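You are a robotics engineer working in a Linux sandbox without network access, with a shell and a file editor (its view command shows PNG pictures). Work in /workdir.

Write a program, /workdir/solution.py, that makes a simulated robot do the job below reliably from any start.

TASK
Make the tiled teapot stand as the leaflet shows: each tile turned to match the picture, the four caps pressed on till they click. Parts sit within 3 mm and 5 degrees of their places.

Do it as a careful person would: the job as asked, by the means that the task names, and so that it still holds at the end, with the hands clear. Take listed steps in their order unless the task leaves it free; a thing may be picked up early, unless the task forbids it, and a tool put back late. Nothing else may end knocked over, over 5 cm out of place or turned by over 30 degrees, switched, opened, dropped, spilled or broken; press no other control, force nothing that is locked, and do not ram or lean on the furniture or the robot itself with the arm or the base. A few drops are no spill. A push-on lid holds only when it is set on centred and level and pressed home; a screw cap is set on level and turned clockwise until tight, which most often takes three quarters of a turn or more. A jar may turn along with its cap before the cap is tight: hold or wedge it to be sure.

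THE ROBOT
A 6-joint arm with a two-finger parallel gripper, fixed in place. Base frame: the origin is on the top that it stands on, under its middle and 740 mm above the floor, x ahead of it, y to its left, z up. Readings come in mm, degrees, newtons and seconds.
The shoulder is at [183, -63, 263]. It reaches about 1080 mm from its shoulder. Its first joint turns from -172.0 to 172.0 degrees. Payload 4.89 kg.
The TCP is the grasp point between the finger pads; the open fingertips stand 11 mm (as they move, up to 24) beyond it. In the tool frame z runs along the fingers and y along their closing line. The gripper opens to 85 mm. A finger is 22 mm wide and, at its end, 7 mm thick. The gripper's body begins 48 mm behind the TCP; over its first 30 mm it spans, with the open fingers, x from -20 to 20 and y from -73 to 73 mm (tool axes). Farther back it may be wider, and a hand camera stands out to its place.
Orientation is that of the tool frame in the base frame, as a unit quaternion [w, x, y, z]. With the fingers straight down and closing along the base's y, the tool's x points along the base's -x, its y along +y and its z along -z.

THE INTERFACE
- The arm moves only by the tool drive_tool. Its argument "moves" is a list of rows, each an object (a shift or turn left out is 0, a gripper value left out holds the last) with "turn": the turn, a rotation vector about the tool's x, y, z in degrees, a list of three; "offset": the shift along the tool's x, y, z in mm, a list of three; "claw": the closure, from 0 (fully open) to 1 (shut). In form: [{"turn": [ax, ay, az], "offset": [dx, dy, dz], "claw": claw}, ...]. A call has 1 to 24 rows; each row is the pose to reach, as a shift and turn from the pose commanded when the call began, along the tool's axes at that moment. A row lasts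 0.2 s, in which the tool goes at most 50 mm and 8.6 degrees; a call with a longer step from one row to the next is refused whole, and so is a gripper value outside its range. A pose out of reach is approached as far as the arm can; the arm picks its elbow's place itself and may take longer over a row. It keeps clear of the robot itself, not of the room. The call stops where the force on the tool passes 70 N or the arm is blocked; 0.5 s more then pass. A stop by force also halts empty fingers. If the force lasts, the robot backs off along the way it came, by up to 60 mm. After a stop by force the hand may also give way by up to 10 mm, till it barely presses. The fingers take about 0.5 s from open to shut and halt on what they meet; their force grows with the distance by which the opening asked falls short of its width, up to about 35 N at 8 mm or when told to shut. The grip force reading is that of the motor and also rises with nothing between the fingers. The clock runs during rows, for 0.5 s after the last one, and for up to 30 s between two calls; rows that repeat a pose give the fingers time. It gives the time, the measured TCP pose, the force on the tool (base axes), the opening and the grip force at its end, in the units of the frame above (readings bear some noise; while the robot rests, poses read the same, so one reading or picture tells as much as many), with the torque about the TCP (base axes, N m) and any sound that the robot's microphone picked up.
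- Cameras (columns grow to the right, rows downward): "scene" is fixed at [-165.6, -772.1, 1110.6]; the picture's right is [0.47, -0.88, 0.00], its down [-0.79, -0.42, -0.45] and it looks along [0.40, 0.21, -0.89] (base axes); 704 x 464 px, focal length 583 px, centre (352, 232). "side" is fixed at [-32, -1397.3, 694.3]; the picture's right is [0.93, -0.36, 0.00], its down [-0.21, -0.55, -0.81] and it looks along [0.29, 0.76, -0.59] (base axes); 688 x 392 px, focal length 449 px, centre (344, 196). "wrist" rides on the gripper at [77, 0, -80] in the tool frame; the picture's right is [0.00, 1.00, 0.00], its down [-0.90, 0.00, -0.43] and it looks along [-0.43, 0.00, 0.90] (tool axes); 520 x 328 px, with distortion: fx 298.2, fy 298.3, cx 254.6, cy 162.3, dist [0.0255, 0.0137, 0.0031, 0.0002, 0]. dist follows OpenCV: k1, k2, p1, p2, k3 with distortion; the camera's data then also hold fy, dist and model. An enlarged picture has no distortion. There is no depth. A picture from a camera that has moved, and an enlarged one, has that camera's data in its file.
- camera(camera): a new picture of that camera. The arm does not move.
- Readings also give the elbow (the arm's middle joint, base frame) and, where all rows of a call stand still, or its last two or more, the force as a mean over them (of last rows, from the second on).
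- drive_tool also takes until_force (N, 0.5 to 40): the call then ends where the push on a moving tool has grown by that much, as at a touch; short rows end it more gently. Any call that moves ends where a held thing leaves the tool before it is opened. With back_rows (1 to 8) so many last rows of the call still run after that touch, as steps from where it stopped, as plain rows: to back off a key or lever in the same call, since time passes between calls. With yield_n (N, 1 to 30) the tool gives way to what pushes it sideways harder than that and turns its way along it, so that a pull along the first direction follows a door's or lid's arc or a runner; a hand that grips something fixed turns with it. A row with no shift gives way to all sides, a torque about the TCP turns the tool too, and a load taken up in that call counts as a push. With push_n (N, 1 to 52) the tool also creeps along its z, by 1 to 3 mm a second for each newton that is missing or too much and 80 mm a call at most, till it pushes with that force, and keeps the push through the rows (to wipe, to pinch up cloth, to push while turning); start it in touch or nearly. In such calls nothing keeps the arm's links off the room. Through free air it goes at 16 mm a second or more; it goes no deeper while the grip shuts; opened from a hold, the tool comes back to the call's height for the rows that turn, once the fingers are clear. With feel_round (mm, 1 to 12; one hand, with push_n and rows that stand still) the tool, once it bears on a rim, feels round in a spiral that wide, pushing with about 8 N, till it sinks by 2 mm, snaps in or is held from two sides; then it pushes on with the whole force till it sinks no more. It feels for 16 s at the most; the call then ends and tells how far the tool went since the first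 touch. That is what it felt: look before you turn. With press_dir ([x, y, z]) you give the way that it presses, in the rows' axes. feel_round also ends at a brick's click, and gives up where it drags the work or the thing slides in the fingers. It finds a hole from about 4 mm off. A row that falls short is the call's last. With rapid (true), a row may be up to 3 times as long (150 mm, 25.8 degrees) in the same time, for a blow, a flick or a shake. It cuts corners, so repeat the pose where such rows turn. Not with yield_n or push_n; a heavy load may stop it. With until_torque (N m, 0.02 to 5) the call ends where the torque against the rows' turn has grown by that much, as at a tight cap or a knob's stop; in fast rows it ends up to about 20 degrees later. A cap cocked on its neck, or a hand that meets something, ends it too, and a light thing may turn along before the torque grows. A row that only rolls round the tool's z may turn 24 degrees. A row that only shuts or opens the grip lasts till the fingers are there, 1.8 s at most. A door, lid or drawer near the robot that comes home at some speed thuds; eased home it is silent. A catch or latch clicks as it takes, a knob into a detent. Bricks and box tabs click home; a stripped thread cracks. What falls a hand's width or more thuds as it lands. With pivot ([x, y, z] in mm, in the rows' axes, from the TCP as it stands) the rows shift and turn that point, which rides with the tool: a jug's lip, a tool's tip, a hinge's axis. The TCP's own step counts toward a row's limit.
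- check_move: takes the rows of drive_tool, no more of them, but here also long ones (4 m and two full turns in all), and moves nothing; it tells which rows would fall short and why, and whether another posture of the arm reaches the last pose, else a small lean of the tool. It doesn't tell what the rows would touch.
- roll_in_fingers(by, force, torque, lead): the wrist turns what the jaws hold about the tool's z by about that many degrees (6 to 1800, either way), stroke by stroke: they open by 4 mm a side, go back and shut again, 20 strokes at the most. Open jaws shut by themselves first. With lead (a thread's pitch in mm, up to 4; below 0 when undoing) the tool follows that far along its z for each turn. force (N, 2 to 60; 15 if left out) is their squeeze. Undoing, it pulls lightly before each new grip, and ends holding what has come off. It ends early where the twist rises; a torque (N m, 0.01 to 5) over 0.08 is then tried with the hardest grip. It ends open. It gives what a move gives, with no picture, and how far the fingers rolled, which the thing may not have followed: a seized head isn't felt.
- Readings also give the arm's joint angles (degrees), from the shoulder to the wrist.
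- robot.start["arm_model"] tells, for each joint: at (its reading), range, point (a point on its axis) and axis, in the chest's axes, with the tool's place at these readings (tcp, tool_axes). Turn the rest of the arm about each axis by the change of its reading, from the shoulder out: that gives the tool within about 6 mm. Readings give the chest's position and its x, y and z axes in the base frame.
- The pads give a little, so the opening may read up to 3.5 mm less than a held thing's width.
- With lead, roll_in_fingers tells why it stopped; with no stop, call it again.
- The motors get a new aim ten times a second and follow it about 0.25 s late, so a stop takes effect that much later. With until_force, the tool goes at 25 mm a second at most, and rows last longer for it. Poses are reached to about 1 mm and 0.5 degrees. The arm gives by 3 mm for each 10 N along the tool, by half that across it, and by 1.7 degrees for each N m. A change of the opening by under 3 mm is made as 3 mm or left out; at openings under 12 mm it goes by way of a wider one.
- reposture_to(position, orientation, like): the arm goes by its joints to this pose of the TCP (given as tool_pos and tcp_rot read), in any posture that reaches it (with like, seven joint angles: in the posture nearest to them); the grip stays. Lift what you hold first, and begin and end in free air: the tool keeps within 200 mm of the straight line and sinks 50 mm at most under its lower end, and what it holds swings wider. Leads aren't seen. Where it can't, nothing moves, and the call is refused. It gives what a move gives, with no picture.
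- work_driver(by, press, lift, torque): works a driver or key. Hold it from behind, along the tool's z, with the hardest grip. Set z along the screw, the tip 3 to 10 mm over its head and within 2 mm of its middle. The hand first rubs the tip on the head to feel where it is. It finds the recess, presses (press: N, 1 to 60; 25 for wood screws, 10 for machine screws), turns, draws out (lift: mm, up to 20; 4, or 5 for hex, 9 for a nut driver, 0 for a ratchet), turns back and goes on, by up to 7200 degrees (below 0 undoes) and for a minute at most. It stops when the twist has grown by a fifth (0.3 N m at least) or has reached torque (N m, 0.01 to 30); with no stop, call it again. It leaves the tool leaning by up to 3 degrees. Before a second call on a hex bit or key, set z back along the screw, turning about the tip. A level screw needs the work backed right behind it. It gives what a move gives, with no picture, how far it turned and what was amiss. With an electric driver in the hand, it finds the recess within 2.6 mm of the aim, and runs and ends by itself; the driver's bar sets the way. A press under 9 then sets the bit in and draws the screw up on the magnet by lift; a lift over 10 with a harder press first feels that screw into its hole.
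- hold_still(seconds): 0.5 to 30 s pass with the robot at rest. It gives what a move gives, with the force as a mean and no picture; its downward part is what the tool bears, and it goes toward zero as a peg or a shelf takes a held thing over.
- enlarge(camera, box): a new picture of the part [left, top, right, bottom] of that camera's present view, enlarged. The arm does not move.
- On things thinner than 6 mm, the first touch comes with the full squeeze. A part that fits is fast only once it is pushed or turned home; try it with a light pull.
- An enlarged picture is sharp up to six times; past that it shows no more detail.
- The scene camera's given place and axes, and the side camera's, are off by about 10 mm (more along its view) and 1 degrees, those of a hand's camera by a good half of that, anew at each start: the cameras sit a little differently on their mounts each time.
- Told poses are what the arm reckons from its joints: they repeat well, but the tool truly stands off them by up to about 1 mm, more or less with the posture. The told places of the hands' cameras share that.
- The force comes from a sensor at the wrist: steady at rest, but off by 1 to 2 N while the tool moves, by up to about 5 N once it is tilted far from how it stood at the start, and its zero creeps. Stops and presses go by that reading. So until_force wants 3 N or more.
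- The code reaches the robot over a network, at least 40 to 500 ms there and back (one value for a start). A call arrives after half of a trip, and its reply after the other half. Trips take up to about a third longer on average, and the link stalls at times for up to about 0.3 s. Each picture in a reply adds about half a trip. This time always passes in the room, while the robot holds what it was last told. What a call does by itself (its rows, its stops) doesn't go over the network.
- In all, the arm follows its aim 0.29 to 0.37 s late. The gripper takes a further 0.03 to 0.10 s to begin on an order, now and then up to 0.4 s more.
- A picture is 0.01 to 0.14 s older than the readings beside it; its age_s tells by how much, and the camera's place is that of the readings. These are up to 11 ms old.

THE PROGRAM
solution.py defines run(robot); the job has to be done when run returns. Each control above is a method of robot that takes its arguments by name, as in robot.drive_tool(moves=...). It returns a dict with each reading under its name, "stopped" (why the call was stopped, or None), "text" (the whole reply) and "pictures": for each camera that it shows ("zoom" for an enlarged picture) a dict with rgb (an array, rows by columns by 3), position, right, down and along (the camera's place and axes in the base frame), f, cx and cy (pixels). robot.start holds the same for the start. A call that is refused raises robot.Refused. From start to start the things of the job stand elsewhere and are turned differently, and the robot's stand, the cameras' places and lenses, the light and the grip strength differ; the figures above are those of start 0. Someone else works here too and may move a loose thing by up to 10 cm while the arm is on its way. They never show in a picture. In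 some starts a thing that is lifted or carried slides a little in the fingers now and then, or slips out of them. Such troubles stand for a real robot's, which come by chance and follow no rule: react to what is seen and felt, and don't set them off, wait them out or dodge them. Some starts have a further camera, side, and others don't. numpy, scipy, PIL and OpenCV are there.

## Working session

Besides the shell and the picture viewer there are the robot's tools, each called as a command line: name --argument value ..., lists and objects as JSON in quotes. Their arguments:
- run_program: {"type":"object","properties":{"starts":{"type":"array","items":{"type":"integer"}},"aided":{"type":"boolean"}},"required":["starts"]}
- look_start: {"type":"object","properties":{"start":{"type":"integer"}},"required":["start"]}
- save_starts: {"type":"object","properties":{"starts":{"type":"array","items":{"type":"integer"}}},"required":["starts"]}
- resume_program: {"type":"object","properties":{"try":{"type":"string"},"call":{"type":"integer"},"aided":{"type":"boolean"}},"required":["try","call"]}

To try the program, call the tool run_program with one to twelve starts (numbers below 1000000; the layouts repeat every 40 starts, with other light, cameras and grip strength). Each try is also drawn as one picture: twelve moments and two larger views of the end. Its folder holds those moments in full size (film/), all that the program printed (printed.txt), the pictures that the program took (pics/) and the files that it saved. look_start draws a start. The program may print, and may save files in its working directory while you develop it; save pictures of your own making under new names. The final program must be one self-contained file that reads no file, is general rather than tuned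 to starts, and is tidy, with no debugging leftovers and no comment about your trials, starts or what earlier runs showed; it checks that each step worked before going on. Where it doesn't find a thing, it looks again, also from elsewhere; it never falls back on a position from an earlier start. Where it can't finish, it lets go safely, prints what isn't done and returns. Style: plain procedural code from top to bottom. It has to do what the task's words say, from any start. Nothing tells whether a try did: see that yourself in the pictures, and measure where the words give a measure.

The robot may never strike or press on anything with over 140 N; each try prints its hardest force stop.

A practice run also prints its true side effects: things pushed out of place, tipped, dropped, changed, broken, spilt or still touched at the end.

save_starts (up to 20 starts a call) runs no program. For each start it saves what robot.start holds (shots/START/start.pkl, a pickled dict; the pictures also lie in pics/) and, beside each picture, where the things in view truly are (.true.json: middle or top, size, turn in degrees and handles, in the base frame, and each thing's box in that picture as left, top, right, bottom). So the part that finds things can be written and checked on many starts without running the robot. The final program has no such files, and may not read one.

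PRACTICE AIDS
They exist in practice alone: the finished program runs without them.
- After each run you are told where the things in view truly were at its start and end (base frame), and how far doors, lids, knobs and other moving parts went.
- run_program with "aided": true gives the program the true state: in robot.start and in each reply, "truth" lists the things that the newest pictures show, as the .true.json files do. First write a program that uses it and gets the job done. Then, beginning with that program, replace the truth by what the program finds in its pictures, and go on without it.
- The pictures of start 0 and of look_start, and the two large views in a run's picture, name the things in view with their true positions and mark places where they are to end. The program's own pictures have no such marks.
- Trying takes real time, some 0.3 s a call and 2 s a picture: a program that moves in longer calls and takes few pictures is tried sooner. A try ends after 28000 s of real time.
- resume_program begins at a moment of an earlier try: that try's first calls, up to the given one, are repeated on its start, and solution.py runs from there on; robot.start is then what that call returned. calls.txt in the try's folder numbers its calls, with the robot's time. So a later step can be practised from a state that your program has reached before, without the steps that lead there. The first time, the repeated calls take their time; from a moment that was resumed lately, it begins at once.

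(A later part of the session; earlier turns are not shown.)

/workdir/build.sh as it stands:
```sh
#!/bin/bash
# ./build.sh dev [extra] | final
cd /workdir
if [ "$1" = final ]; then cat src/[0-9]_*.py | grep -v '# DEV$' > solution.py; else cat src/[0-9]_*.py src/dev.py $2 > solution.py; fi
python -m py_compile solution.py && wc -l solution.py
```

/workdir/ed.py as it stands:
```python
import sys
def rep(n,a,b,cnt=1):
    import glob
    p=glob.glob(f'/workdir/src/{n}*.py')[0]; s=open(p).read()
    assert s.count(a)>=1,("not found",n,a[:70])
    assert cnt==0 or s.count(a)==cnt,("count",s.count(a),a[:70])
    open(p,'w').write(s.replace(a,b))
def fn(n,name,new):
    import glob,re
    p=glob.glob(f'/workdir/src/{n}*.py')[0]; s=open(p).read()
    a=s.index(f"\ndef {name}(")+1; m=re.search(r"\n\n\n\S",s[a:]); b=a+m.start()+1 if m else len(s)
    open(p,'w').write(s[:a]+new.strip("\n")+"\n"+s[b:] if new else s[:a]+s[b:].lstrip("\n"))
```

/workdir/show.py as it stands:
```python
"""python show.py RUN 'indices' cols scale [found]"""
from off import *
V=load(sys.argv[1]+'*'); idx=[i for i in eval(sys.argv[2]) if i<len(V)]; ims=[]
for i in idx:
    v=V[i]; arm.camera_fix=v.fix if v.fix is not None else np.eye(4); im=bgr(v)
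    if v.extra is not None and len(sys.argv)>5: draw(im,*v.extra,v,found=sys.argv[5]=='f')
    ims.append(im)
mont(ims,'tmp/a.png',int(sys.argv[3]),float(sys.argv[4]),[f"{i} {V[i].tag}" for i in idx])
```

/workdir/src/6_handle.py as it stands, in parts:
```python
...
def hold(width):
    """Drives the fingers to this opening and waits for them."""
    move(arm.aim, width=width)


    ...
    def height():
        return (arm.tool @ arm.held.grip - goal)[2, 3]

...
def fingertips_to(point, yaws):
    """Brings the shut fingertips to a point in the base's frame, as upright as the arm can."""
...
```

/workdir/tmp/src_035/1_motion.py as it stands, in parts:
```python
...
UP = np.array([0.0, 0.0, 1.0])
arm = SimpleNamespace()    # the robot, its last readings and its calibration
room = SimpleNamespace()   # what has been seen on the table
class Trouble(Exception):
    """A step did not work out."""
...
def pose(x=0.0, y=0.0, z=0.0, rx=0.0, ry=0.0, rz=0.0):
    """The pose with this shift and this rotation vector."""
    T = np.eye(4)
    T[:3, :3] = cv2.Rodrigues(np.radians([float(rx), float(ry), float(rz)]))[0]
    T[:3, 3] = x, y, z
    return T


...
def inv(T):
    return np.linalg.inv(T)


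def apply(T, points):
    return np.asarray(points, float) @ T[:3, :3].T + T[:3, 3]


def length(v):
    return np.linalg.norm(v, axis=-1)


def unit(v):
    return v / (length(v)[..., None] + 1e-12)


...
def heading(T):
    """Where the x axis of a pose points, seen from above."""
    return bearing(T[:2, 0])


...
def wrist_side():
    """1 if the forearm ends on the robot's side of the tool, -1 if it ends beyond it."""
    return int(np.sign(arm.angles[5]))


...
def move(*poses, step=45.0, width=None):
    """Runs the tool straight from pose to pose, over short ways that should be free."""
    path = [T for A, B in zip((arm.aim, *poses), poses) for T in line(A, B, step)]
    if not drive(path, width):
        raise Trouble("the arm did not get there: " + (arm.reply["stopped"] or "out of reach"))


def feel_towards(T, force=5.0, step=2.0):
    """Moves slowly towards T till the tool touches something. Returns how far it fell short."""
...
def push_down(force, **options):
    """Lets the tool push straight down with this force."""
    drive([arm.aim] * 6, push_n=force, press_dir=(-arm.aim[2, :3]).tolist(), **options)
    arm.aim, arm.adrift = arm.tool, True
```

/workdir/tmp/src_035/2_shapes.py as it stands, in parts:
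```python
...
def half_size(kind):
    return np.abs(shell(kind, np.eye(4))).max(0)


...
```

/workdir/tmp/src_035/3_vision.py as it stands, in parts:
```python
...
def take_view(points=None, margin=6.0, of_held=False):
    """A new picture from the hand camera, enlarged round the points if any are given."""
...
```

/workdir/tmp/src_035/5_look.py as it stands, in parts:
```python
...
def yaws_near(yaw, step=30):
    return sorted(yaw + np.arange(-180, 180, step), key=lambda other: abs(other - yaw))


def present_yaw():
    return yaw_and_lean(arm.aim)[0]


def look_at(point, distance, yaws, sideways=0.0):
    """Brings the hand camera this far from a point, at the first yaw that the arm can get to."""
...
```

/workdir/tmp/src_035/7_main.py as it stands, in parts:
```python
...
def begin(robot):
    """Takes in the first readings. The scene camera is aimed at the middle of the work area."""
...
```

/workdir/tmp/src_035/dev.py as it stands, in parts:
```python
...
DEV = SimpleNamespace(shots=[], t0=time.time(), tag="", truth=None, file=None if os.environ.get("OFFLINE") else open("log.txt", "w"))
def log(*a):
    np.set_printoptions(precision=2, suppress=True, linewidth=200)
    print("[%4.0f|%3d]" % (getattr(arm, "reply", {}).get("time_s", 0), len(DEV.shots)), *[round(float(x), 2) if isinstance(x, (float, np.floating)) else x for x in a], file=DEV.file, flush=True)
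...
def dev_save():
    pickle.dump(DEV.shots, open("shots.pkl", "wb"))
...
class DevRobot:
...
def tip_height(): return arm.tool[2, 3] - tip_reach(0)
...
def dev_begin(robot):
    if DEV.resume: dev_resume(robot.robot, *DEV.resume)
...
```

```bash
cd /workdir && cat > t12.py <<'E'
import glob,re,collections
C=collections.Counter()
for f in sorted(glob.glob('runs/0[23]*/log.txt')):
    seq=[]
    for l in open(f):
        if 'rail top' in l: seq.append('%.1f'%float(l.split('rail top')[1].split()[1]) if len(l.split('rail top')[1].split('[')[0].split())>1 else '?')
        elif 'rubbed' in l: seq.append('r')
        elif ('=====' in l or 'TROUBLE' in l) and seq:
            C[seq.count('r')]+=1
            if seq.count('r')>=1: print(f.split('/')[1],' '.join(seq))
            seq=[]
print(C)
E
python t12.py; grep -B1 -A3 heard runs/0[23]*/log.txt | grep -A2 -B2 'felt' | cut -c1-170
cat > src/x_exp.py <<'E'
DEV.resume = ("035_start87", 1014)
def run(robot):
    robot = DevRobot(robot); begin(robot); dev_begin(robot)
    place = room.places[15]
    def peek(tag):
        take_view(); print(tag, [t["centre"] for t in DEV.shots[-1]["truth"] if "cap" in t["name"]], arm.force, arm.clicks, arm.tool[2, 3])
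    fingertips_to(place.pose[:3, 3] + 22 * UP, range(0, 360, 45)); T = arm.aim
    hold(28); move(pose(z=-25) @ T, step=8); hold(2); peek("gripped")
    print(feel_towards(pose(z=4) @ arm.aim, 3, 0.3)); peek("pulled")
    hold(28); move(T, step=8); hold(0); peek("let go")
    feel_towards(pose(z=-22) @ arm.aim, 4); peek("top")
    for f in (42, 52):
        push_down(f); peek("pressed")
    move(pose(z=45) @ arm.aim, step=10)
E
./build.sh dev src/x_exp.py
```

```text
026_start10 5.8 r -0.1 0.1
026_start4 6.3 r 6.1 r 5.9 r 6.0 r -0.4 -0.2
027_start1 5.6 r 1.7 5.9 r -0.2 -0.1
027_start12 2.5 6.6 r 2.4 6.4 r 2.2 0.4 0.6
027_start13 6.1 r 6.1 r 6.1 r 6.0 r 5.7 r 6.0 r -0.3 -0.4
027_start7 5.9 r 6.1 r 5.8 r 6.1 r -0.0 0.1
028_start15 5.1 r -0.4 -0.4
028_start47 6.0 r 1.9 6.0 r 1.8 5.8 r 0.2 -0.1
028_start8 5.7 r -0.4 -0.3
028_start9 1.1 5.4 r -0.5 -0.5
033_start11 6.7 r -0.0 0.2
033_start41 4.9 r -0.2 -0.4
033_start45 6.8 r 6.1 r 1.6 5.9 r 1.8 5.8 r 1.0 -0.0
033_start50 3.2 r 11.6 r -0.8 -0.8
033_start52 6.7 r 0.3 0.1
033_start93 1.3 6.1 r 1.3 6.1 r -0.4 -0.4
033_start98 6.3 r -0.3 -0.2
035_start80 3.3 r 6.0 r -0.7 -0.4
035_start81 5.8 r -0.2 -0.1
035_start82 1.8 5.9 r 1.7 5.9 r 0.1 -0.0
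035_start85 6.2 r 6.1 r 6.1 r 6.1 r 6.0 r -0.2 -0.1
035_start85 1.8 5.7 r -0.2 -0.0
035_start91 5.9 r 5.9 r 5.7 r 6.2 r 6.0 r 5.7 r 1.7 5.8 r
035_start92 1.6 6.3 r 1.5 6.1 r -0.2 -0.3
035_start94 13.1 r 6.1 r -0.1 0.2
Counter({0: 172, 1: 10, 2: 8, 4: 3, 6: 1, 3: 1, 5: 1, 7: 1})
runs/026_start5/log.txt-[1415|233] lowered [ 0.06 -0.2   8.63  0.34  0.02 -0.17] F [0.3 0.2 0.4] [-0.05, 0.03, 0.02]
runs/026_start5/log.txt:[1418|233]    !! the tool went since the first touch: [-0.6, -0.7, -7.0] | heard: snap | stopped in row 6: it sank and bears again, or is held fro
runs/026_start5/log.txt-[1418|233] felt round [-0.71 -1.35  1.53  0.27  0.11 -0.17] F [ 0.4 -0.4  1.4] [-0.05, 0.07, 0.04]
runs/026_start5/log.txt-[1421|233] ===== cap [-82.  82.] call 966
runs/026_start5/log.txt-[1424|233] anchor [-0.18  0.38 -1.2   0.43  0.16 -0.18]
--
runs/026_start5/log.txt-[1632|261] lowered [-0.47  0.01  7.64 -0.13  0.15  0.06] F [0.8 0.6 1. ] [-0.04, 0.1, 0.04]
runs/026_start5/log.txt:[1637|261]    !! the tool went since the first touch: [-0.9, 0.5, -1.5] | heard: snap | stopped in row 6: it sank and bears again, or is held from
runs/026_start5/log.txt-[1637|261] felt round [ 0.19 -0.79 -0.16  0.38 -0.11  0.06] F [0.5 0.2 0.7] [0.0, 0.02, 0.06]
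runs/026_start5/log.txt-[1639|261] ===== cap [ 82. -82.] call 1091
runs/026_start5/log.txt-[1642|261] anchor [-0.48  0.23  0.18 -0.09  0.08 -0.  ]
--
runs/028_start17/log.txt-[1165|184] lowered [ 0.27  0.08  7.05 -0.12  0.15 -0.1 ] F [-0.4 -1.1  0.4] [0.05, -0.05, -0.04]
runs/028_start17/log.txt:[1168|184]    !! the tool went since the first touch: [-0.6, -0.3, -0.8] | heard: snap | stopped in row 6: it sank and bears again, or is held fr
runs/028_start17/log.txt-[1168|184] felt round [-0.48 -0.33  0.46 -0.21  0.09 -0.1 ] F [-0.5 -0.3  2.3] [0.02, -0.11, 0.0]
runs/028_start17/log.txt-[1170|184] ===== cap [-82.  82.] call 811
runs/028_start17/log.txt-[1174|184] anchor [ 0.17  0.22  0.1   0.1   0.05 -0.14]
--
runs/035_start92/log.txt-[1260|201] anchor [-0.8  -0.13 10.71  0.21  0.15 -0.1 ]
--
runs/035_start92/log.txt-[1324|209] felt round [-0.53 -0.3   1.78  0.33  0.01  0.7 ] F [-2.8  0.4  7.7] [0.08, -0.11, 0.01]
runs/035_start92/log.txt:[1326|209]    !! heard: snap
runs/035_start92/log.txt-[1327|209] ===== cap [ 82. -82.] call 864
1832 solution.py
```

resume_program --try "035_start87" --call 1014 --aided true

```text
start 87: the program ran to its end; ended at 1769 s after 21 calls; force stops 0; side effects: none; picture: runs/036_start87/film.png
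truly, at the start (base frame, mm): slate base middle [409.0, 24.0, 18.0], turned -46.0 degrees; flower tile middle [243.0, 168.0, 16.0], turned -113.0 degrees; border tile middle [66.0, 245.0, 16.0], turned 43.0 degrees; corner tile middle [297.0, 350.0, 14.0], turned -166.0 degrees; border tile middle [128.0, 336.0, 16.0], turned 155.0 degrees; corner tile middle [127.0, 184.0, 16.0], turned 47.0 degrees; border tile middle [331.0, 188.0, 13.0], turned -113.0 degrees; corner tile middle [191.0, 247.0, 16.0], turned 133.0 degrees; border tile middle [217.0, 412.0, 16.0], turned 118.0 degrees; corner tile middle [188.0, 123.0, 16.0], turned -133.0 degrees; frame rail middle [563.0, -191.0, 16.0], turned -44.0 degrees; frame rail middle [600.0, -154.0, 16.0], turned -44.0 degrees; frame rail middle [640.0, -113.0, 16.0], turned -44.0 degrees; frame rail middle [676.0, -76.0, 16.0], turned -44.0 degrees; corner cap middle [409.0, -227.0, 6.0], turned -1.0 degrees; corner cap middle [612.0, -307.0, 15.0], turned 139.0 degrees
truly, at the end (base frame, mm): slate base middle [409.0, 24.0, 18.0], turned -46.0 degrees; flower tile middle [409.0, 24.0, 21.0], turned -136.0 degrees; border tile middle [443.0, -11.0, 21.0], turned 44.0 degrees; corner tile middle [477.0, 23.0, 21.0], turned 134.0 degrees; border tile middle [444.0, 58.0, 21.0], turned 134.0 degrees; corner tile middle [341.0, 25.0, 21.0], turned -46.0 degrees; border tile middle [375.0, -10.0, 21.0], turned -46.0 degrees; corner tile middle [410.0, 92.0, 21.0], turned -136.0 degrees; border tile middle [375.0, 58.0, 21.0], turned -136.0 degrees; corner tile middle [408.0, -45.0, 21.0], turned 44.0 degrees; frame rail middle [352.0, 83.0, 21.0], turned -136.0 degrees; frame rail middle [466.0, -35.0, 21.0],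 turned -136.0 degrees; frame rail middle [467.0, 81.0, 21.0], turned 134.0 degrees; frame rail middle [350.0, -33.0, 21.0], turned -46.0 degrees; corner cap middle [407.0, -92.0, 36.0], turned -152.0 degrees; corner cap middle [612.0, -307.0, 15.0], turned 139.0 degrees
gripped [[407.0, -92.0, 36.0], [612.0, -307.0, 15.0]] [ 1.  -0.3 -0.4] 1 55.50520958868562
3.715037589013294
pulled [[407.0, -92.0, 36.0], [612.0, -307.0, 15.0]] [ 0.2 -0.2  0.1] 1 55.49898042869046
let go [[407.0, -92.0, 36.0], [612.0, -307.0, 15.0]] [ 0.   0.  -1.2] 1 79.72916774951113
top [[407.0, -92.0, 36.0], [612.0, -307.0, 15.0]] [0.3 0.  0.1] 1 66.09583459166784
pressed [[407.0, -92.0, 36.0], [612.0, -307.0, 15.0]] [-7.8  5.4 43.2] 1 65.92206029244427
pressed [[407.0, -92.0, 36.0], [612.0, -307.0, 15.0]] [-9.3  6.4 52.5] 1 65.93967809980428
```

```bash
cd /workdir && awk '$2>1232 && $2<1247' runs/035_start91/calls.txt; grep -B3 -m1 'rail top 34' runs/035_start85/log.txt | cut -c1-150; grep -e 'rail top' -e rubbed runs/035_start85/log.txt | sed -n '5,18p'; grep -e 'rail top' -e rubbed runs/033_start45/log.txt | sed -n '5,22p'
```

```text
797 1233.4 s drive_tool
798 1236.0 s drive_tool
799 1237.2 s drive_tool
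800 1238.7 s drive_tool
801 1238.9 s check_move
802 1240.8 s drive_tool
803 1243.7 s drive_tool
804 1245.7 s drive_tool
805 1246.8 s drive_tool
[1124|181] held [ 0.01 -0.32 -0.06] [-0.04  0.01  0.01] at [-14.47   0.25  25.1 ] q 0.88 w 18.0 | truth off [0.1 0.3 0.8] yaw -38.0 tilt 179
[1128|181] lined up 2 [ 0.43 -0.27  0.59 -0.1 ]
[1130|181] lowered [-0.7  -0.07 -0.42 -0.17 -0.27  0.07] F [ 0.1  0.1 -0.7] [0.03, 0.03, 0.0]
[1137|181] rail top 34.18 6.18 [ 1.3 -0.4  0.8]
[1137|181] rail top 34.18 6.18 [ 1.3 -0.4  0.8]
[1139|181] rubbed 34.08 [ 5.2 -2.3 12. ]
[1144|181] rail top 34.08 6.08 [ 0.8 -0.3  0.6]
[1146|181] rubbed 33.98 [-4.3  4.8 12.1]
[1152|181] rail top 34.08 6.08 [1.  0.  1.1]
[1155|181] rubbed 33.78 [ 7.8 -6.9 17.8]
[1160|181] rail top 34.08 6.08 [0.1 0.  1.1]
[1163|181] rubbed 33.68 [-8.3  6.  18.9]
[1168|181] rail top 33.98 5.98 [ 0.4 -0.4  1.2]
[1172|181] rubbed 33.38 [  8.2 -11.1  23.4]
[1177|181] rail top 27.78 -0.22 [0.4 0.  0.8]
[1183|181] rail top 27.88 -0.12 [0.5 0.2 1.7]
[1279|197] rail top 29.78 1.78 [0.8 0.5 1.5]
[1285|197] rail top 33.68 5.68 [0.4 0.7 1.1]
[1312|159] rail top 34.78 6.78 [0.9 0.1 0.3]
[1315|159] rubbed 34.58 [ 4.  -3.7 11.2]
[1322|159] rail top 34.08 6.08 [-0.6  0.2  0.8]
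[1324|159] rubbed 33.68 [-6.3  2.2 11.7]
[1331|159] rail top 29.58 1.58 [-0.1  0.5  1.1]
[1338|159] rail top 33.88 5.88 [0.4 0.1 1. ]
[1341|159] rubbed 33.38 [-7.2  6.  18.3]
[1348|159] rail top 29.78 1.78 [ 0.5 -0.4  0.9]
[1355|159] rail top 33.78 5.78 [ 0.3 -0.7  1.2]
[1359|159] rubbed 33.28 [-10.5   8.7  24.2]
[1366|159] rail top 28.98 0.98 [ 0.1  0.1 -0.6]
[1374|159] rail top 27.98 -0.02 [ 0.4 -0.5 -0.1]
[1492|175] rail top 27.68 -0.32 [1.2 0.3 0.7]
[1499|175] rail top 27.68 -0.32 [0.3 0.  1.3]
```

```bash
cd /workdir && cat > src/x_exp.py <<'E'
DEV.resume = ("035_start91", 701)
def run(robot):
    robot = DevRobot(robot); begin(robot); dev_begin(robot)
    arm.aim, arm.adrift, arm.side = arm.tool, True, wrist_side()
    place = room.places[11]
    for end in (-1, 1):
        p = apply(room.base, (-91, 74 * end, 21))
        for yaw in (180,):
            if look_at(p, 150, yaws_near(heading(room.base) + yaw)):
                take_view(p[None], 12); print(present_yaw() - heading(room.base))
        p = apply(room.base, (-78, 76 * end, 30))
        for yaw in (90 * end, 0):
            if look_at(p, 150, yaws_near(heading(room.base) + yaw)):
                take_view(p[None], 16); print(present_yaw() - heading(room.base))
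    dev_save()
E
./build.sh dev src/x_exp.py
```

```text
1833 solution.py
```

resume_program --try "035_start91" --call 800 --aided true

```text
start 91: the program ran to its end; ended at 1279 s after 22 calls; force stops 0; side effects: none; picture: runs/037_start91/film.png
truly, at the start (base frame, mm): slate base middle [406.0, 56.0, 18.0], turned -46.0 degrees; flower tile middle [316.0, 185.0, 15.0], turned -90.0 degrees; border tile middle [66.0, 245.0, 16.0], turned 43.0 degrees; corner tile middle [289.0, 360.0, 13.0], turned 123.0 degrees; border tile middle [98.0, 347.0, 14.0], turned 157.0 degrees; corner tile middle [127.0, 184.0, 16.0], turned 47.0 degrees; border tile middle [374.0, 240.0, 14.0], turned -151.0 degrees; corner tile middle [302.0, 277.0, 16.0], turned -38.0 degrees; border tile middle [174.0, 428.0, 13.0], turned 19.0 degrees; corner tile middle [233.0, 116.0, 16.0], turned -136.0 degrees; frame rail middle [566.0, -198.0, 16.0], turned -45.0 degrees; frame rail middle [603.0, -161.0, 16.0], turned -45.0 degrees; frame rail middle [643.0, -121.0, 16.0], turned -45.0 degrees; frame rail middle [680.0, -84.0, 16.0], turned -45.0 degrees; corner cap middle [366.0, -244.0, 6.0], turned 70.0 degrees; corner cap middle [408.0, -347.0, 6.0], turned 164.0 degrees
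truly, at the end (base frame, mm): slate base middle [406.0, 56.0, 18.0], turned -46.0 degrees; flower tile middle [406.0, 56.0, 21.0], turned -46.0 degrees; border tile middle [372.0, 23.0, 21.0], turned -46.0 degrees; corner tile middle [475.0, 54.0, 21.0], turned 134.0 degrees; border tile middle [372.0, 92.0, 21.0], turned -136.0 degrees; corner tile middle [407.0, 124.0, 21.0], turned -136.0 degrees; border tile middle [441.0, 90.0, 21.0], turned 134.0 degrees; corner tile middle [338.0, 58.0, 21.0], turned -46.0 degrees; border tile middle [440.0, 21.0, 21.0], turned 44.0 degrees; corner tile middle [405.0, -12.0, 21.0], turned 44.0 degrees; frame rail middle [463.0, -3.0, 21.0], turned 44.0 degrees; frame rail middle [349.0, 115.0, 21.0], turned 44.0 degrees; frame rail middle [347.0, 0.0, 27.0], turned -46.0 degrees; frame rail middle [39.0, 454.0, 7.0], turned -105.0 degrees; corner cap middle [366.0, -244.0, 6.0], turned 70.0 degrees; corner cap middle [408.0, -347.0, 6.0], turned 164.0 degrees
-180.0
-90.0
0.0
-180.0
90.00000000000003
0.0
```

```bash
cd /workdir && python show.py 037_start91 'range(6)' 3 1.0
```

```text
(no output)
```

View /workdir/tmp/a.png

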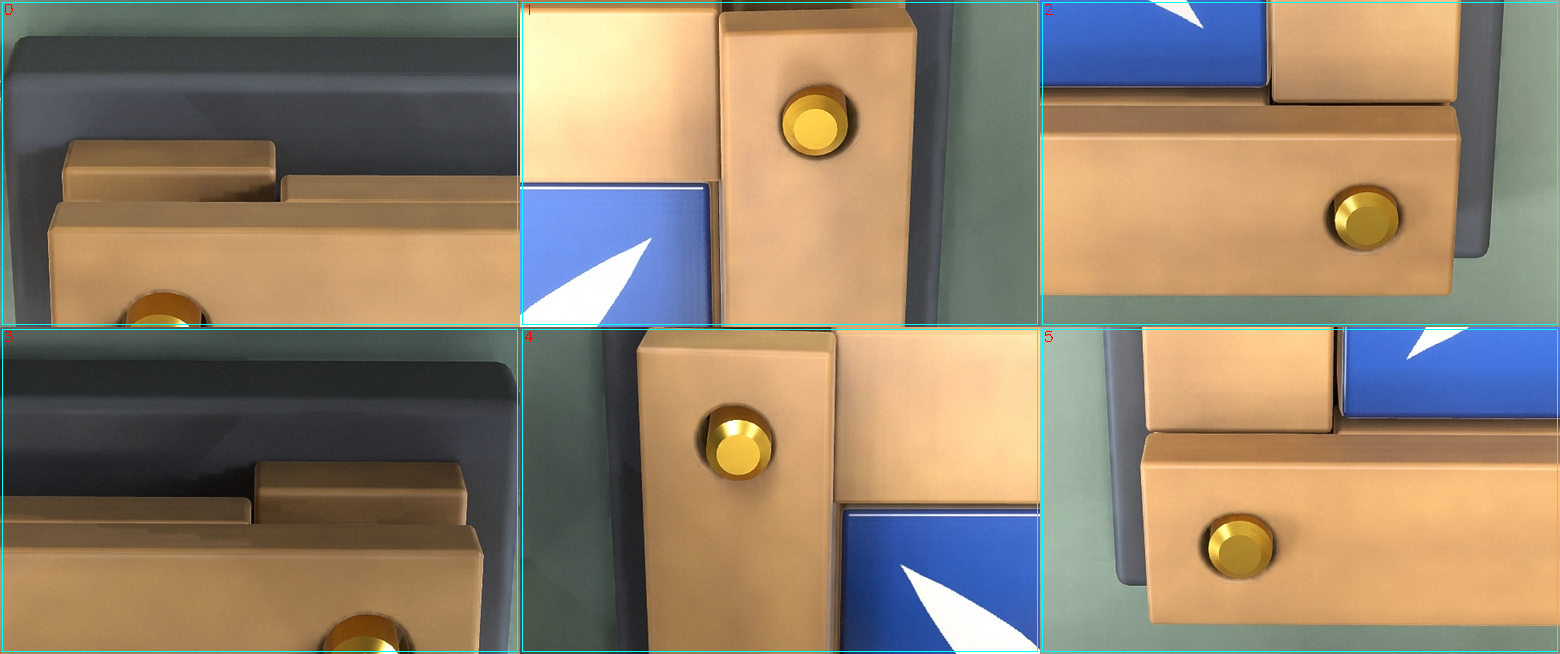

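```bash
cd /workdir && python - <<'E'
from ed import *
fn(6,'press_rail','''
def press_rail(place):
    """Presses a rail down, end by end, till both ends are felt to be at their height."""
    home, heights = room.base @ place.pose, [np.inf]
    outward = unit((home - room.base)[:3, 3] * (1, 1, 0))
    for (vigour, lengthwise), end in product(((1, 0.5), (1.5, 2), (2, 0), (2.3, 9), (2.3, 1), (2.3, -1)), (-1, 1)):
        fingertips_to(apply(place.pose, (55 * end, 0, 0)) + 36 * UP, heading(place.pose) + np.array([0, 180]))
        heights.append(feel_towards(pose(z=-36) @ arm.aim, 10, 3) - half_size("rail")[2])
        log("rail top", tip_height(), heights[-1], arm.force)  # DEV
        if heights[-1] > 3:     # it bears on a shoulder of the joint, and has to be rubbed off it
            way = 2.75 * unit(outward - lengthwise * end * home[:3, 0]) - 4 * UP
            move(pose(z=-3 * vigour) @ arm.aim, pose(*vigour * way) @ arm.aim, step=1)
            log("rubbed", tip_height(), arm.force)  # DEV
        move(pose(z=25) @ arm.aim)
        if np.abs(heights[-2:]).max() < 1.6:
            return
    raise Trouble("the rail does not lie flat in its place")
''')
E
cat > src/x_exp.py <<'E'
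DEV.resume = ("035_start91", 701)
def run(robot):
    robot = DevRobot(robot); begin(robot); dev_begin(robot)
    arm.aim, arm.adrift, arm.side = arm.tool, True, wrist_side()
    press_rail(room.places[11])
E
./build.sh dev src/x_exp.py
```

```text
1824 solution.py
```

resume_program --try "035_start91" --call 800 --aided true

```text
start 91: the program ran to its end; ended at 1298 s after 35 calls; force stops 0; side effects: none; picture: runs/038_start91/film.png
truly, at the start (base frame, mm): slate base middle [406.0, 56.0, 18.0], turned -46.0 degrees; flower tile middle [316.0, 185.0, 15.0], turned -90.0 degrees; border tile middle [66.0, 245.0, 16.0], turned 43.0 degrees; corner tile middle [289.0, 360.0, 13.0], turned 123.0 degrees; border tile middle [98.0, 347.0, 14.0], turned 157.0 degrees; corner tile middle [127.0, 184.0, 16.0], turned 47.0 degrees; border tile middle [374.0, 240.0, 14.0], turned -151.0 degrees; corner tile middle [302.0, 277.0, 16.0], turned -38.0 degrees; border tile middle [174.0, 428.0, 13.0], turned 19.0 degrees; corner tile middle [233.0, 116.0, 16.0], turned -136.0 degrees; frame rail middle [566.0, -198.0, 16.0], turned -45.0 degrees; frame rail middle [603.0, -161.0, 16.0], turned -45.0 degrees; frame rail middle [643.0, -121.0, 16.0], turned -45.0 degrees; frame rail middle [680.0, -84.0, 16.0], turned -45.0 degrees; corner cap middle [366.0, -244.0, 6.0], turned 70.0 degrees; corner cap middle [408.0, -347.0, 6.0], turned 164.0 degrees
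truly, at the end (base frame, mm): slate base middle [406.0, 56.0, 18.0], turned -46.0 degrees; flower tile middle [407.0, 57.0, 21.0], turned -46.0 degrees; border tile middle [372.0, 23.0, 21.0], turned -46.0 degrees; corner tile middle [475.0, 55.0, 21.0], turned 134.0 degrees; border tile middle [373.0, 92.0, 21.0], turned -136.0 degrees; corner tile middle [408.0, 125.0, 21.0], turned -136.0 degrees; border tile middle [441.0, 90.0, 21.0], turned 134.0 degrees; corner tile middle [339.0, 58.0, 21.0], turned -46.0 degrees; border tile middle [440.0, 22.0, 21.0], turned 44.0 degrees; corner tile middle [406.0, -12.0, 21.0], turned 44.0 degrees; frame rail middle [463.0, -3.0, 21.0], turned 44.0 degrees; frame rail middle [349.0, 115.0, 21.0], turned 44.0 degrees; frame rail middle [347.0, -1.0, 21.0], turned -46.0 degrees; frame rail middle [39.0, 454.0, 7.0], turned -105.0 degrees; corner cap middle [366.0, -244.0, 6.0], turned 70.0 degrees; corner cap middle [408.0, -347.0, 6.0], turned 164.0 degrees
```

```bash
cd /workdir && cat runs/038_start91/log.txt; for r in 033_start45 035_start85 035_start82; do grep '===== rail' runs/$r/log.txt | tail -2;  grep 'lowered' runs/$r/log.txt | sed -n '12,13p'; done; awk '$2>1300 && $2<1313' runs/033_start45/calls.txt
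```

```text
[1242|  0] anchor [-0.2   0.4  -0.08 -0.12  0.3   0.1 ]
[1246|  0] rail top 33.98 5.98 [ 0.9 -0.1  1.6]
[1248|  0] rubbed 33.68 [ 6.5  2.9 12.4]
[1254|  0] rail top 33.98 5.98 [1.  0.3 1.6]
[1256|  0] rubbed 33.48 [ 2.4  4.2 12.3]
[1262|  0] rail top 33.68 5.68 [0.4 0.3 0.9]
[1265|  0] rubbed 33.38 [ 7.7 -3.2 17.9]
[1271|  0] rail top 33.88 5.88 [1.  0.5 1.4]
[1274|  0] rubbed 33.68 [-2.3 12.9 18.6]
[1281|  0] rail top 33.78 5.78 [0.8 0.7 0.8]
[1284|  0] rubbed 27.78 [3.6 3.1 7. ]
[1290|  0] rail top 27.88 -0.12 [-0.2  0.2  0.1]
[1297|  0] rail top 27.98 -0.02 [0.5 0.4 0.1]
[1191|145] ===== rail [-82.   0.] call 686
[1389|161] ===== rail [82.  0.] call 788
[1304|159] lowered [-0.23 -0.28 -1.43 -0.05 -0.12  0.09] F [ 0.1  0.3 -0.5] [0.0, 0.04, 0.0]
[1483|175] lowered [ 0.19 -0.12 -0.51 -0.08  0.09  0.07] F [0.5 0.4 1.2] [-0.02, 0.03, 0.02]
[1001|164] ===== rail [-82.   0.] call 781
[1190|183] ===== rail [82.  0.] call 902
[1130|181] lowered [-0.7  -0.07 -0.42 -0.17 -0.27  0.07] F [ 0.1  0.1 -0.7] [0.03, 0.03, 0.0]
[1272|197] lowered [-0.21  0.26  0.09 -0.02 -0.19 -0.04] F [ 0.7 -0.2  1.6] [0.04, 0.12, -0.02]
[ 885|161] ===== rail [-82.   0.] call 650
[ 979|173] ===== rail [82.  0.] call 721
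[ 924|171] lowered [-0.26  0.09 -8.84 -0.06  0.04  0.09] F [-1.   0.5  1.5] [0.07, -0.12, 0.0]
[1024|183] lowered [-0.31 -0.12 -0.84  0.   -0.34 -0.02] F [-0.7 -1.   2.9] [-0.08, -0.1, 0.0]
742 1300.7 s drive_tool
743 1303.5 s drive_tool
744 1304.9 s drive_tool
745 1306.8 s drive_tool
746 1307.2 s check_move
747 1309.5 s drive_tool
748 1312.5 s drive_tool
```

```bash
cd /workdir && cat > src/x_exp.py <<'E'
DEV.resume = ("035_start91", 701)
def peek(tag):
    take_view(); t = min([t for t in DEV.shots[-1]["truth"] if "rail" in t["name"]], key=lambda t: length(t["centre"] - DEV.home[:3, 3]))
    print(tag, t["centre"], t["tilt"], room.base[:3, :3].T @ arm.force, (inv(room.base) @ arm.tool)[:3, 3])
def run(robot):
    robot = DevRobot(robot); begin(robot); dev_begin(robot); log("")
    arm.aim, arm.adrift, arm.side = arm.tool, True, wrist_side()
    place = room.places[11]; DEV.home = room.base @ place.pose
    out = unit(place.pose[:3, 3] * (1, 1, 0)); OUT = room.base[:3, :3] @ out
    for end in (-1, 1):
        fingertips_to(apply(place.pose, (55 * end, 0, 0)) - 20 * out + 28 * UP, heading(place.pose) + np.array([0, 180]))
        print(feel_towards(pose(z=-20) @ arm.aim, step=4)); peek("down")
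        feel_towards(pose(*6 * OUT) @ arm.aim, 3, 0.7); peek("pushed")
        move(pose(*-3 * OUT) @ arm.aim, step=2); peek("back")
        move(pose(z=25) @ arm.aim)
    press_rail(place)
E
./build.sh dev src/x_exp.py
```

```text
1835 solution.py
```

resume_program --try "035_start91" --call 800 --aided true

```text
start 91: the program ran to its end; ended at 1290 s after 37 calls; force stops 0; side effects: none; picture: runs/039_start91/film.png
truly, at the start (base frame, mm): slate base middle [406.0, 56.0, 18.0], turned -46.0 degrees; flower tile middle [316.0, 185.0, 15.0], turned -90.0 degrees; border tile middle [66.0, 245.0, 16.0], turned 43.0 degrees; corner tile middle [289.0, 360.0, 13.0], turned 123.0 degrees; border tile middle [98.0, 347.0, 14.0], turned 157.0 degrees; corner tile middle [127.0, 184.0, 16.0], turned 47.0 degrees; border tile middle [374.0, 240.0, 14.0], turned -151.0 degrees; corner tile middle [302.0, 277.0, 16.0], turned -38.0 degrees; border tile middle [174.0, 428.0, 13.0], turned 19.0 degrees; corner tile middle [233.0, 116.0, 16.0], turned -136.0 degrees; frame rail middle [566.0, -198.0, 16.0], turned -45.0 degrees; frame rail middle [603.0, -161.0, 16.0], turned -45.0 degrees; frame rail middle [643.0, -121.0, 16.0], turned -45.0 degrees; frame rail middle [680.0, -84.0, 16.0], turned -45.0 degrees; corner cap middle [366.0, -244.0, 6.0], turned 70.0 degrees; corner cap middle [408.0, -347.0, 6.0], turned 164.0 degrees
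truly, at the end (base frame, mm): slate base middle [406.0, 56.0, 18.0], turned -46.0 degrees; flower tile middle [406.0, 57.0, 21.0], turned -46.0 degrees; border tile middle [372.0, 23.0, 21.0], turned -46.0 degrees; corner tile middle [475.0, 55.0, 21.0], turned 134.0 degrees; border tile middle [373.0, 92.0, 21.0], turned -136.0 degrees; corner tile middle [408.0, 125.0, 21.0], turned -136.0 degrees; border tile middle [441.0, 90.0, 21.0], turned 134.0 degrees; corner tile middle [338.0, 58.0, 21.0], turned -46.0 degrees; border tile middle [440.0, 22.0, 21.0], turned 44.0 degrees; corner tile middle [406.0, -12.0, 21.0], turned 44.0 degrees; frame rail middle [463.0, -3.0, 21.0], turned 44.0 degrees; frame rail middle [349.0, 116.0, 21.0], turned 44.0 degrees; frame rail middle [347.0, -1.0, 21.0], turned -46.0 degrees; frame rail middle [39.0, 454.0, 7.0], turned -105.0 degrees; corner cap middle [366.0, -244.0, 6.0], turned 70.0 degrees; corner cap middle [408.0, -347.0, 6.0], turned 164.0 degrees
0.0
down [347.0, 0.0, 27.0] 175 [0.57 0.01 0.3 ] [-61.91 -55.07  52.83]
pushed [347.0, 0.0, 27.0] 174 [ 1.49 -0.32  0.8 ] [-66.8  -55.13  52.91]
back [347.0, 0.0, 27.0] 174 [ 0.15 -0.28  0.4 ] [-63.64 -55.13  52.91]
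0.0
down [347.0, 0.0, 27.0] 174 [-0.14 -0.14  0.3 ] [-61.95  54.79  52.85]
pushed [347.0, 0.0, 27.0] 174 [ 1.21 -0.18  0.1 ] [-67.02  54.76  52.99]
back [347.0, 0.0, 27.0] 174 [ 0.43 -0.13 -0.2 ] [-63.71  54.94  52.93]
```

```bash
cd /workdir && cat runs/039_start91/log.txt
```

```text
[1240|  0] 
[1242|  0] anchor [-0.09  0.45 -0.58 -0.08  0.41  0.1 ]
[1267|  6] rail top 29.78 1.78 [ 0.6 -0.2  2.3]
[1274|  6] rail top 33.88 5.88 [ 0.6 -0.5  2.2]
[1276|  6] rubbed 33.28 [ 2.8  6.9 12.3]
[1282|  6] rail top 27.88 -0.12 [0.6 0.4 1.4]
[1289|  6] rail top 27.78 -0.22 [ 0.7 -0.2  1.5]
```

```bash
cd /workdir && ./lg 035_start82 885 979 170 | grep -v placed; python - <<'E'
import glob,re
for f in sorted(glob.glob('runs/03[35]*/log.txt')):
    up=False
    for l in open(f):
        if '=====' in l:
            if up and low: print(f.split('/')[1],sx,'rubs',n,'|',lined,'|',low,'|',held)
            up='rail [-82' in l or 'rail [82' in l; sx='-' if '[-82' in l else '+'; n=0; low=None
        elif 'lowered' in l: low=re.sub(' +',' ',l.split('lowered')[1].split('F')[0])
        elif 'lined up' in l: lined=re.sub(' +',' ',l.split('lined up')[1].strip())
        elif '] held' in l: held=re.sub(' +',' ',l.split('truth')[-1].strip()) if 'truth' in l else ''
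        elif 'rubbed' in l: n+=1
E
```

```text
[ 885|161] ===== rail [-82. 0.] call 650
[ 887|162] base check [-0.09 -0.54 -0.12] 0.99
[ 900|165] examine rail [ 431.02 -821.84 16.72] 2.0 [(0.98, 4), (0.97, 52)]
[ 904|167] -> [ 430.67 -821.92 16.89] yaw 92.89 tilt 179.66 q 0.95 | truth off [-0.3 0.1 0.9] yaw -87.0 tilt 180
[ 904|167] plan cost 252.97 yaw 92.89 lean 0.0 stance [0. 0. 0.] True room 87.54
[ 908|168] pregrasp [ 0.46 0.34 0.27 0.02 -0.28 0.17] 0.8
[ 912|168] gripped 18.0 of 18.0 force [ 0. -0.1 0.6] [-0.84 0.19 -0. 0.16 0. -0.19]
[ 915|169] held [-0.02 0.24 -0.21] [-0.23 -0.22 -0. ] at [-15.59 -0.22 25.38] q 0.77 w 18.0 | truth off [ 0.3 -0.4 0.1] yaw -87.0 tilt 180
[ 919|170] base check [ 0.08 -0.07 0.22] 0.84
[ 920|171] held [ 0. -0.17 0.04] [ 0.68 -0.02 0.01] at [-14.91 -0.24 25.38] q 0.9 w 18.0 | truth off [0.3 0.9 0.6] yaw -92.0 tilt 180
[ 922|171] lined up 0 [ 0.13 -0.6 0.16 -0.6 ]
[ 924|171] lowered [-0.26 0.09 -8.84 -0.06 0.04 0.09] F [-1. 0.5 1.5] [0.07, -0.12, 0.0]
[ 927|171] !! the tool went since the first touch: [-0.4, 0.6, -10.7] | stopped in row 6: it sank and bears again, or is held from two sides; the commanded pose is now th
[ 927|171] felt round [ 0.37 -0.35 1.65 -0.54 0.37 0.25] F [-1.4 1.4 5.2] [0.01, -0.18, 0.0]
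[ 937|171] rail top 29.78 1.78 [-0.3 -0.5 2.4]
[ 943|171] rail top 33.88 5.88 [-0.3 -0.7 2.2]
[ 945|171] rubbed 33.78 [-1.3 6.5 13.6]
[ 951|171] rail top 29.68 1.68 [-0.1 -0.1 2.5]
[ 957|171] rail top 33.88 5.88 [-0.2 -0.1 2.5]
[ 960|171] rubbed 33.38 [-2. 9.9 18.9]
[ 966|171] rail top 28.08 0.08 [-0.7 -0.4 1.8]
[ 972|171] rail top 27.98 -0.02 [-0.8 -0.1 1.7]
[ 975|172] base check [-0.13 0.04 -0.01] 0.95
[ 979|173] ===== rail [82. 0.] call 721
033_start11 - rubs 0 | 0 [0.23 0.45 0.13 0.37] |  [ 0.44 -0.35 -0.75 0.27 0.09 0.04]  | off [ 0.1 -0.4 -0.7] yaw 134.0 tilt 180
033_start11 + rubs 1 | 0 [-0.16 -0.41 0.45 0.06] |  [-0.18 0.11 -0.35 0.1 -0.19 0.24]  | off [-0.7 0. 0.5] yaw -46.0 tilt 180
033_start41 - rubs 1 | 2 [0.63 0.22 0.87 0.13] |  [ 0.29 0.8 0.36 -0.16 -0.05 0.08]  | off [-0.4 0.8 0.2] yaw -105.0 tilt 180
033_start41 + rubs 0 | 2 [0.87 0.36 0.54 0.48] |  [ 0.2 0.65 0.13 0.05 -0.09 -0.02]  | off [-0.2 -0. 0.4] yaw -105.0 tilt 180
033_start45 - rubs 4 | 0 [-0.12 -0.5 0.08 -0.29] |  [-0.23 -0.28 -1.43 -0.05 -0.12 0.09]  | off [-0.7 0.5 1.6] yaw -38.0 tilt 178
033_start45 + rubs 0 | 0 [ 0.02 -0.31 0.42 0.11] |  [ 0.19 -0.12 -0.51 -0.08 0.09 0.07]  | off [-0.3 -0. 0.3] yaw -38.0 tilt 180
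033_start50 - rubs 0 | 2 [ 0.19 -1.27 0.57 -1.23] |  [ 1.43 -0.1 -9.43 0.01 0.07 -0.12]  | off [-0.6 0.6 0.2] yaw 101.0 tilt 179
033_start50 + rubs 2 | 0 [-0.37 -0.09 -0.52 -0.11] |  [-0.07 0.03 -4.94 -0.02 0.41 -0.05]  | off [-1. 0. -0.3] yaw -79.0 tilt 179
033_start52 - rubs 0 | 0 [-0.13 0.32 -0.33 0.39] |  [ 0.19 -0.14 -0.34 0.08 -0.19 -0.07]  | off [ 0.2 -0.4 -0.1] yaw -102.0 tilt 180
033_start52 + rubs 1 | 0 [0.28 0.38 0.45 0.33] |  [ 0.13 0.42 -0.79 -0.07 -0.26 0.06]  | off [-0.1 0. 0.3] yaw -102.0 tilt 179
033_start54 - rubs 0 | 0 [-0.2 -0.25 0.48 0.03] |  [-0.12 0.21 -0.6 0.12 -0.06 0.23]  | off [0.1 0.2 0.3] yaw -62.0 tilt 179
033_start54 + rubs 0 | 1 [-0.48 0.29 -0.31 0.36] |  [-0.63 0.09 -0.94 0.02 -0.37 0.04]  | off [-0.6 0.6 0.5] yaw 118.0 tilt 179
033_start83 - rubs 0 | 0 [ 0.21 -0.11 0.41 -0.18] |  [ 0.06 -0.23 0.11 -0.09 -0.08 0.07]  | off [-0.2 0.5 2.5] yaw 76.0 tilt 178
033_start83 + rubs 0 | 0 [-0.04 0.47 -0.07 0.48] |  [ 0.35 -0.14 0.18 0.07 0.06 -0.01]  | off [0.5 1.3 2.5] yaw 77.0 tilt 177
033_start86 - rubs 0 | 0 [ 0.22 -0.23 -0.51 -0.15] |  [-0.11 0.24 0.01 -0.2 0.24 0.23]  | off [ 0.1 -0. 0.4] yaw 90.0 tilt 179
033_start86 + rubs 0 | 0 [-0.26 -0.57 -0.3 -0.57] |  [-0.37 0.02 0.27 0.16 -0.19 -0.01]  | off [0. 0.3 0.6] yaw -90.0 tilt 179
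033_start93 - rubs 0 | 0 [-0.11 0.31 0.24 0.25] |  [ 0.33 0.26 -0.84 -0.07 0.37 0.05]  | off [-0.5 -0.5 2.3] yaw 86.0 tilt 179
033_start93 + rubs 2 | 0 [-0.23 -0.13 -0.64 -0.05] |  [-0.33 -0.41 -6.04 -0.12 -0.04 -0.13]  | off [-1. -0.7 1.6] yaw -94.0 tilt 177
033_start98 - rubs 1 | 0 [0.36 0.4 0.01 0.44] |  [ 0.31 -0.01 -0.95 0.08 -0.26 0.05]  | off [-0.1 0.7 1.4] yaw -92.0 tilt 180
033_start98 + rubs 0 | 1 [0.33 0.04 0.46 0.02] |  [-0.15 0.54 0.13 -0.09 0.05 -0.12]  | off [-0.5 1.3 0.1] yaw -92.0 tilt 179
035_start80 - rubs 0 | 1 [ 0.17 -0.54 -0.33 -0.43] |  [ 0.2 0.1 -7.53 -0.24 0.09 -0.16]  | off [ 0.8 0.6 -0.2] yaw -97.0 tilt 179
035_start80 + rubs 2 | 0 [-0.18 -0.31 -0.03 -0.34] |  [-0.46 -0. -1.66 0.03 0.38 0.05]  | off [ 0.5 -0. -0.8] yaw -97.0 tilt 179
035_start81 - rubs 1 | 0 [-0.37 -0.14 -0.43 -0.11] |  [-0.34 -0.01 -0.19 0.09 -0.09 -0.02]  | off [ 0.4 1. -0.5] yaw -105.0 tilt 179
035_start81 + rubs 0 | 2 [-0.35 -0.41 -0.27 -0.45] |  [-0.35 -0.02 0.27 0.03 -0.26 0.03]  | off [-0.1 0.6 2.4] yaw -105.0 tilt 179
035_start82 - rubs 2 | 0 [ 0.13 -0.6 0.16 -0.6 ] |  [-0.26 0.09 -8.84 -0.06 0.04 0.09]  | off [0.3 0.9 0.6] yaw -92.0 tilt 180
035_start82 + rubs 0 | 0 [-0.15 -0.54 -0.22 -0.53] |  [-0.31 -0.12 -0.84 0. -0.34 -0.02]  | off [ 0.8 -0.1 -0.3] yaw -92.0 tilt 179
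035_start84 - rubs 0 | 0 [-0.08 -0.36 0.15 -0.41] |  [-0.67 0.34 -6.71 -0.22 0.09 0.07]  | off [-0.7 -0.1 0.6] yaw -98.0 tilt 180
035_start84 + rubs 0 | 0 [-0.23 0.45 0.17 0.35] |  [ 0.01 0.07 -0.17 0.11 -0.18 0.13]  | off [-0.4 0.1 0.7] yaw -98.0 tilt 180
035_start85 - rubs 5 | 2 [ 0.43 -0.27 0.59 -0.1 ] |  [-0.7 -0.07 -0.42 -0.17 -0.27 0.07]  | off [0.1 0.3 0.8] yaw -38.0 tilt 179
035_start85 + rubs 1 | 0 [-0.46 -0.18 -0.14 0.15] |  [-0.21 0.26 0.09 -0.02 -0.19 -0.04]  | off [ 0.3 -0.7 0.5] yaw -38.0 tilt 180
035_start87 - rubs 0 | 0 [-0.12 -0.35 0.02 -0.24] |  [ 0.04 -0.17 0.57 -0.02 0.09 0.06]  | off [-0.2 -0.4 0.4] yaw -46.0 tilt 179
035_start87 + rubs 0 | 0 [ 0.48 0.01 0.02 -0.35] |  [ 0.32 -0.25 -0.14 -0.02 0.17 0.18]  | off [-0. -0.2 -0.1] yaw 135.0 tilt 180
035_start88 - rubs 0 | 1 [-0.41 -0.03 -0.27 -0.05] |  [ 0.3 -0.25 -0.47 0.13 0.33 0.04]  | off [-0.2 0.4 0.5] yaw 89.0 tilt 180
035_start88 + rubs 0 | 2 [-0.64 -0.08 -0.39 -0.11] |  [ 0.1 -0.22 0.3 -0.06 0.13 0.08]  | off [-0.2 0.1 0. ] yaw 89.0 tilt 179
035_start89 - rubs 0 | 0 [-0.44 -0.3 -0.48 -0.3 ] |  [-0.65 0.4 -8.21 -0.01 -0.47 0.01]  | off [-0.5 0.6 -0.2] yaw 100.0 tilt 179
035_start89 + rubs 0 | 0 [ 0.05 0.15 -0.28 0.12] |  [ 0.45 0.13 -8.19 0.14 0.06 -0.11]  | off [-0.1 0.8 0.6] yaw -79.0 tilt 180
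035_start90 - rubs 0 | 2 [ 0.79 -0.3 0.45 -0.34] |  [-0.37 0.25 -9.3 0.17 -0.16 -0.11]  | off [0. 0.8 1.1] yaw -79.0 tilt 180
035_start90 + rubs 0 | 0 [-0.22 -0.13 -0.34 -0.14] |  [-0.31 -0.14 0.22 0.04 0.22 -0.04]  | off [-0. 0.1 0.2] yaw -79.0 tilt 179
035_start91 - rubs 7 | 0 [-0.04 0.29 0.07 0.37] |  [-0.08 0.24 -2.48 -0.16 0.24 -0.11]  | off [-0.5 0.3 3.1] yaw -46.0 tilt 179
035_start92 - rubs 0 | 1 [-0.06 0.38 -0.29 0.45] |  [-0. -0.08 -0.03 -0.1 0.04 -0.08]  | off [ 0.1 0.1 -0.4] yaw -102.0 tilt 179
035_start92 + rubs 2 | 0 [ 0.11 0.34 -0.01 0.38] |  [ 0.07 0.03 -0.08 0.07 0.24 -0.04]  | off [-0.6 -0.5 0.3] yaw -102.0 tilt 179
035_start94 - rubs 2 | 1 [ 0.49 0.36 -0.12 0.1 ] |  [ 0.63 0.3 -3.57 -0.04 -0.29 0.05]  | off [-0.3 0.4 0.2] yaw -61.0 tilt 179
035_start94 + rubs 0 | 0 [ 0.07 0.48 -0.33 0.32] |  [-0.23 -0.21 0.46 -0.13 -0.17 0.14]  | off [-0.4 0.8 0.3] yaw 118.0 tilt 180
```

```bash
cd /workdir && sed -i 's/- 20 \* out + 28 \* UP, heading(place.pose) + np.array(\[0, 180\])/- 23 * out + 28 * UP, heading(place.pose) + np.array([90, 270])/' src/x_exp.py && ./build.sh dev src/x_exp.py
```

```text
1835 solution.py
```

resume_program --try "035_start91" --call 800 --aided true

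```text
start 91: the program ran to its end; ended at 1279 s after 28 calls; force stops 0; side effects: none; picture: runs/040_start91/film.png
truly, at the start (base frame, mm): slate base middle [406.0, 56.0, 18.0], turned -46.0 degrees; flower tile middle [316.0, 185.0, 15.0], turned -90.0 degrees; border tile middle [66.0, 245.0, 16.0], turned 43.0 degrees; corner tile middle [289.0, 360.0, 13.0], turned 123.0 degrees; border tile middle [98.0, 347.0, 14.0], turned 157.0 degrees; corner tile middle [127.0, 184.0, 16.0], turned 47.0 degrees; border tile middle [374.0, 240.0, 14.0], turned -151.0 degrees; corner tile middle [302.0, 277.0, 16.0], turned -38.0 degrees; border tile middle [174.0, 428.0, 13.0], turned 19.0 degrees; corner tile middle [233.0, 116.0, 16.0], turned -136.0 degrees; frame rail middle [566.0, -198.0, 16.0], turned -45.0 degrees; frame rail middle [603.0, -161.0, 16.0], turned -45.0 degrees; frame rail middle [643.0, -121.0, 16.0], turned -45.0 degrees; frame rail middle [680.0, -84.0, 16.0], turned -45.0 degrees; corner cap middle [366.0, -244.0, 6.0], turned 70.0 degrees; corner cap middle [408.0, -347.0, 6.0], turned 164.0 degrees
truly, at the end (base frame, mm): slate base middle [406.0, 56.0, 18.0], turned -46.0 degrees; flower tile middle [406.0, 56.0, 21.0], turned -46.0 degrees; border tile middle [372.0, 23.0, 21.0], turned -46.0 degrees; corner tile middle [475.0, 54.0, 21.0], turned 134.0 degrees; border tile middle [372.0, 92.0, 21.0], turned -136.0 degrees; corner tile middle [407.0, 124.0, 21.0], turned -136.0 degrees; border tile middle [441.0, 90.0, 21.0], turned 134.0 degrees; corner tile middle [338.0, 58.0, 21.0], turned -46.0 degrees; border tile middle [440.0, 21.0, 21.0], turned 44.0 degrees; corner tile middle [405.0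, -12.0, 21.0], turned 44.0 degrees; frame rail middle [463.0, -3.0, 21.0], turned 44.0 degrees; frame rail middle [349.0, 115.0, 21.0], turned 44.0 degrees; frame rail middle [347.0, 0.0, 21.0], turned -46.0 degrees; frame rail middle [39.0, 454.0, 7.0], turned -105.0 degrees; corner cap middle [366.0, -244.0, 6.0], turned 70.0 degrees; corner cap middle [408.0, -347.0, 6.0], turned 164.0 degrees
0.0
down [347.0, 0.0, 27.0] 175 [ 0.14 -0.14  0.9 ] [-59.27 -55.39  53.19]
pushed [347.0, 0.0, 25.0] 175 [ 1.14 -0.26  0.7 ] [-61.95 -54.57  53.17]
back [347.0, 0.0, 25.0] 175 [0.35 0.08 0.7 ] [-59.2  -55.16  52.99]
0.0
down [347.0, 0.0, 25.0] 175 [0.28 0.15 0.7 ] [-58.78  55.31  52.6 ]
pushed [347.0, -1.0, 21.0] 180 [ 0.85 -0.12  0.4 ] [-65.15  55.04  52.31]
back [347.0, -1.0, 21.0] 180 [ 0.49  0.22 -0.4 ] [-61.97  55.07  52.32]
```

```bash
cd /workdir && cat runs/040_start91/log.txt
```

```text
[1240|  0] 
[1244|  0] anchor [ 0.01 -0.1  -0.08 -0.13 -0.3   0.14]
[1271|  6] rail top 27.78 -0.22 [0.2 0.1 0.6]
[1278|  6] rail top 28.08 0.08 [0.3 0.2 0.7]
```

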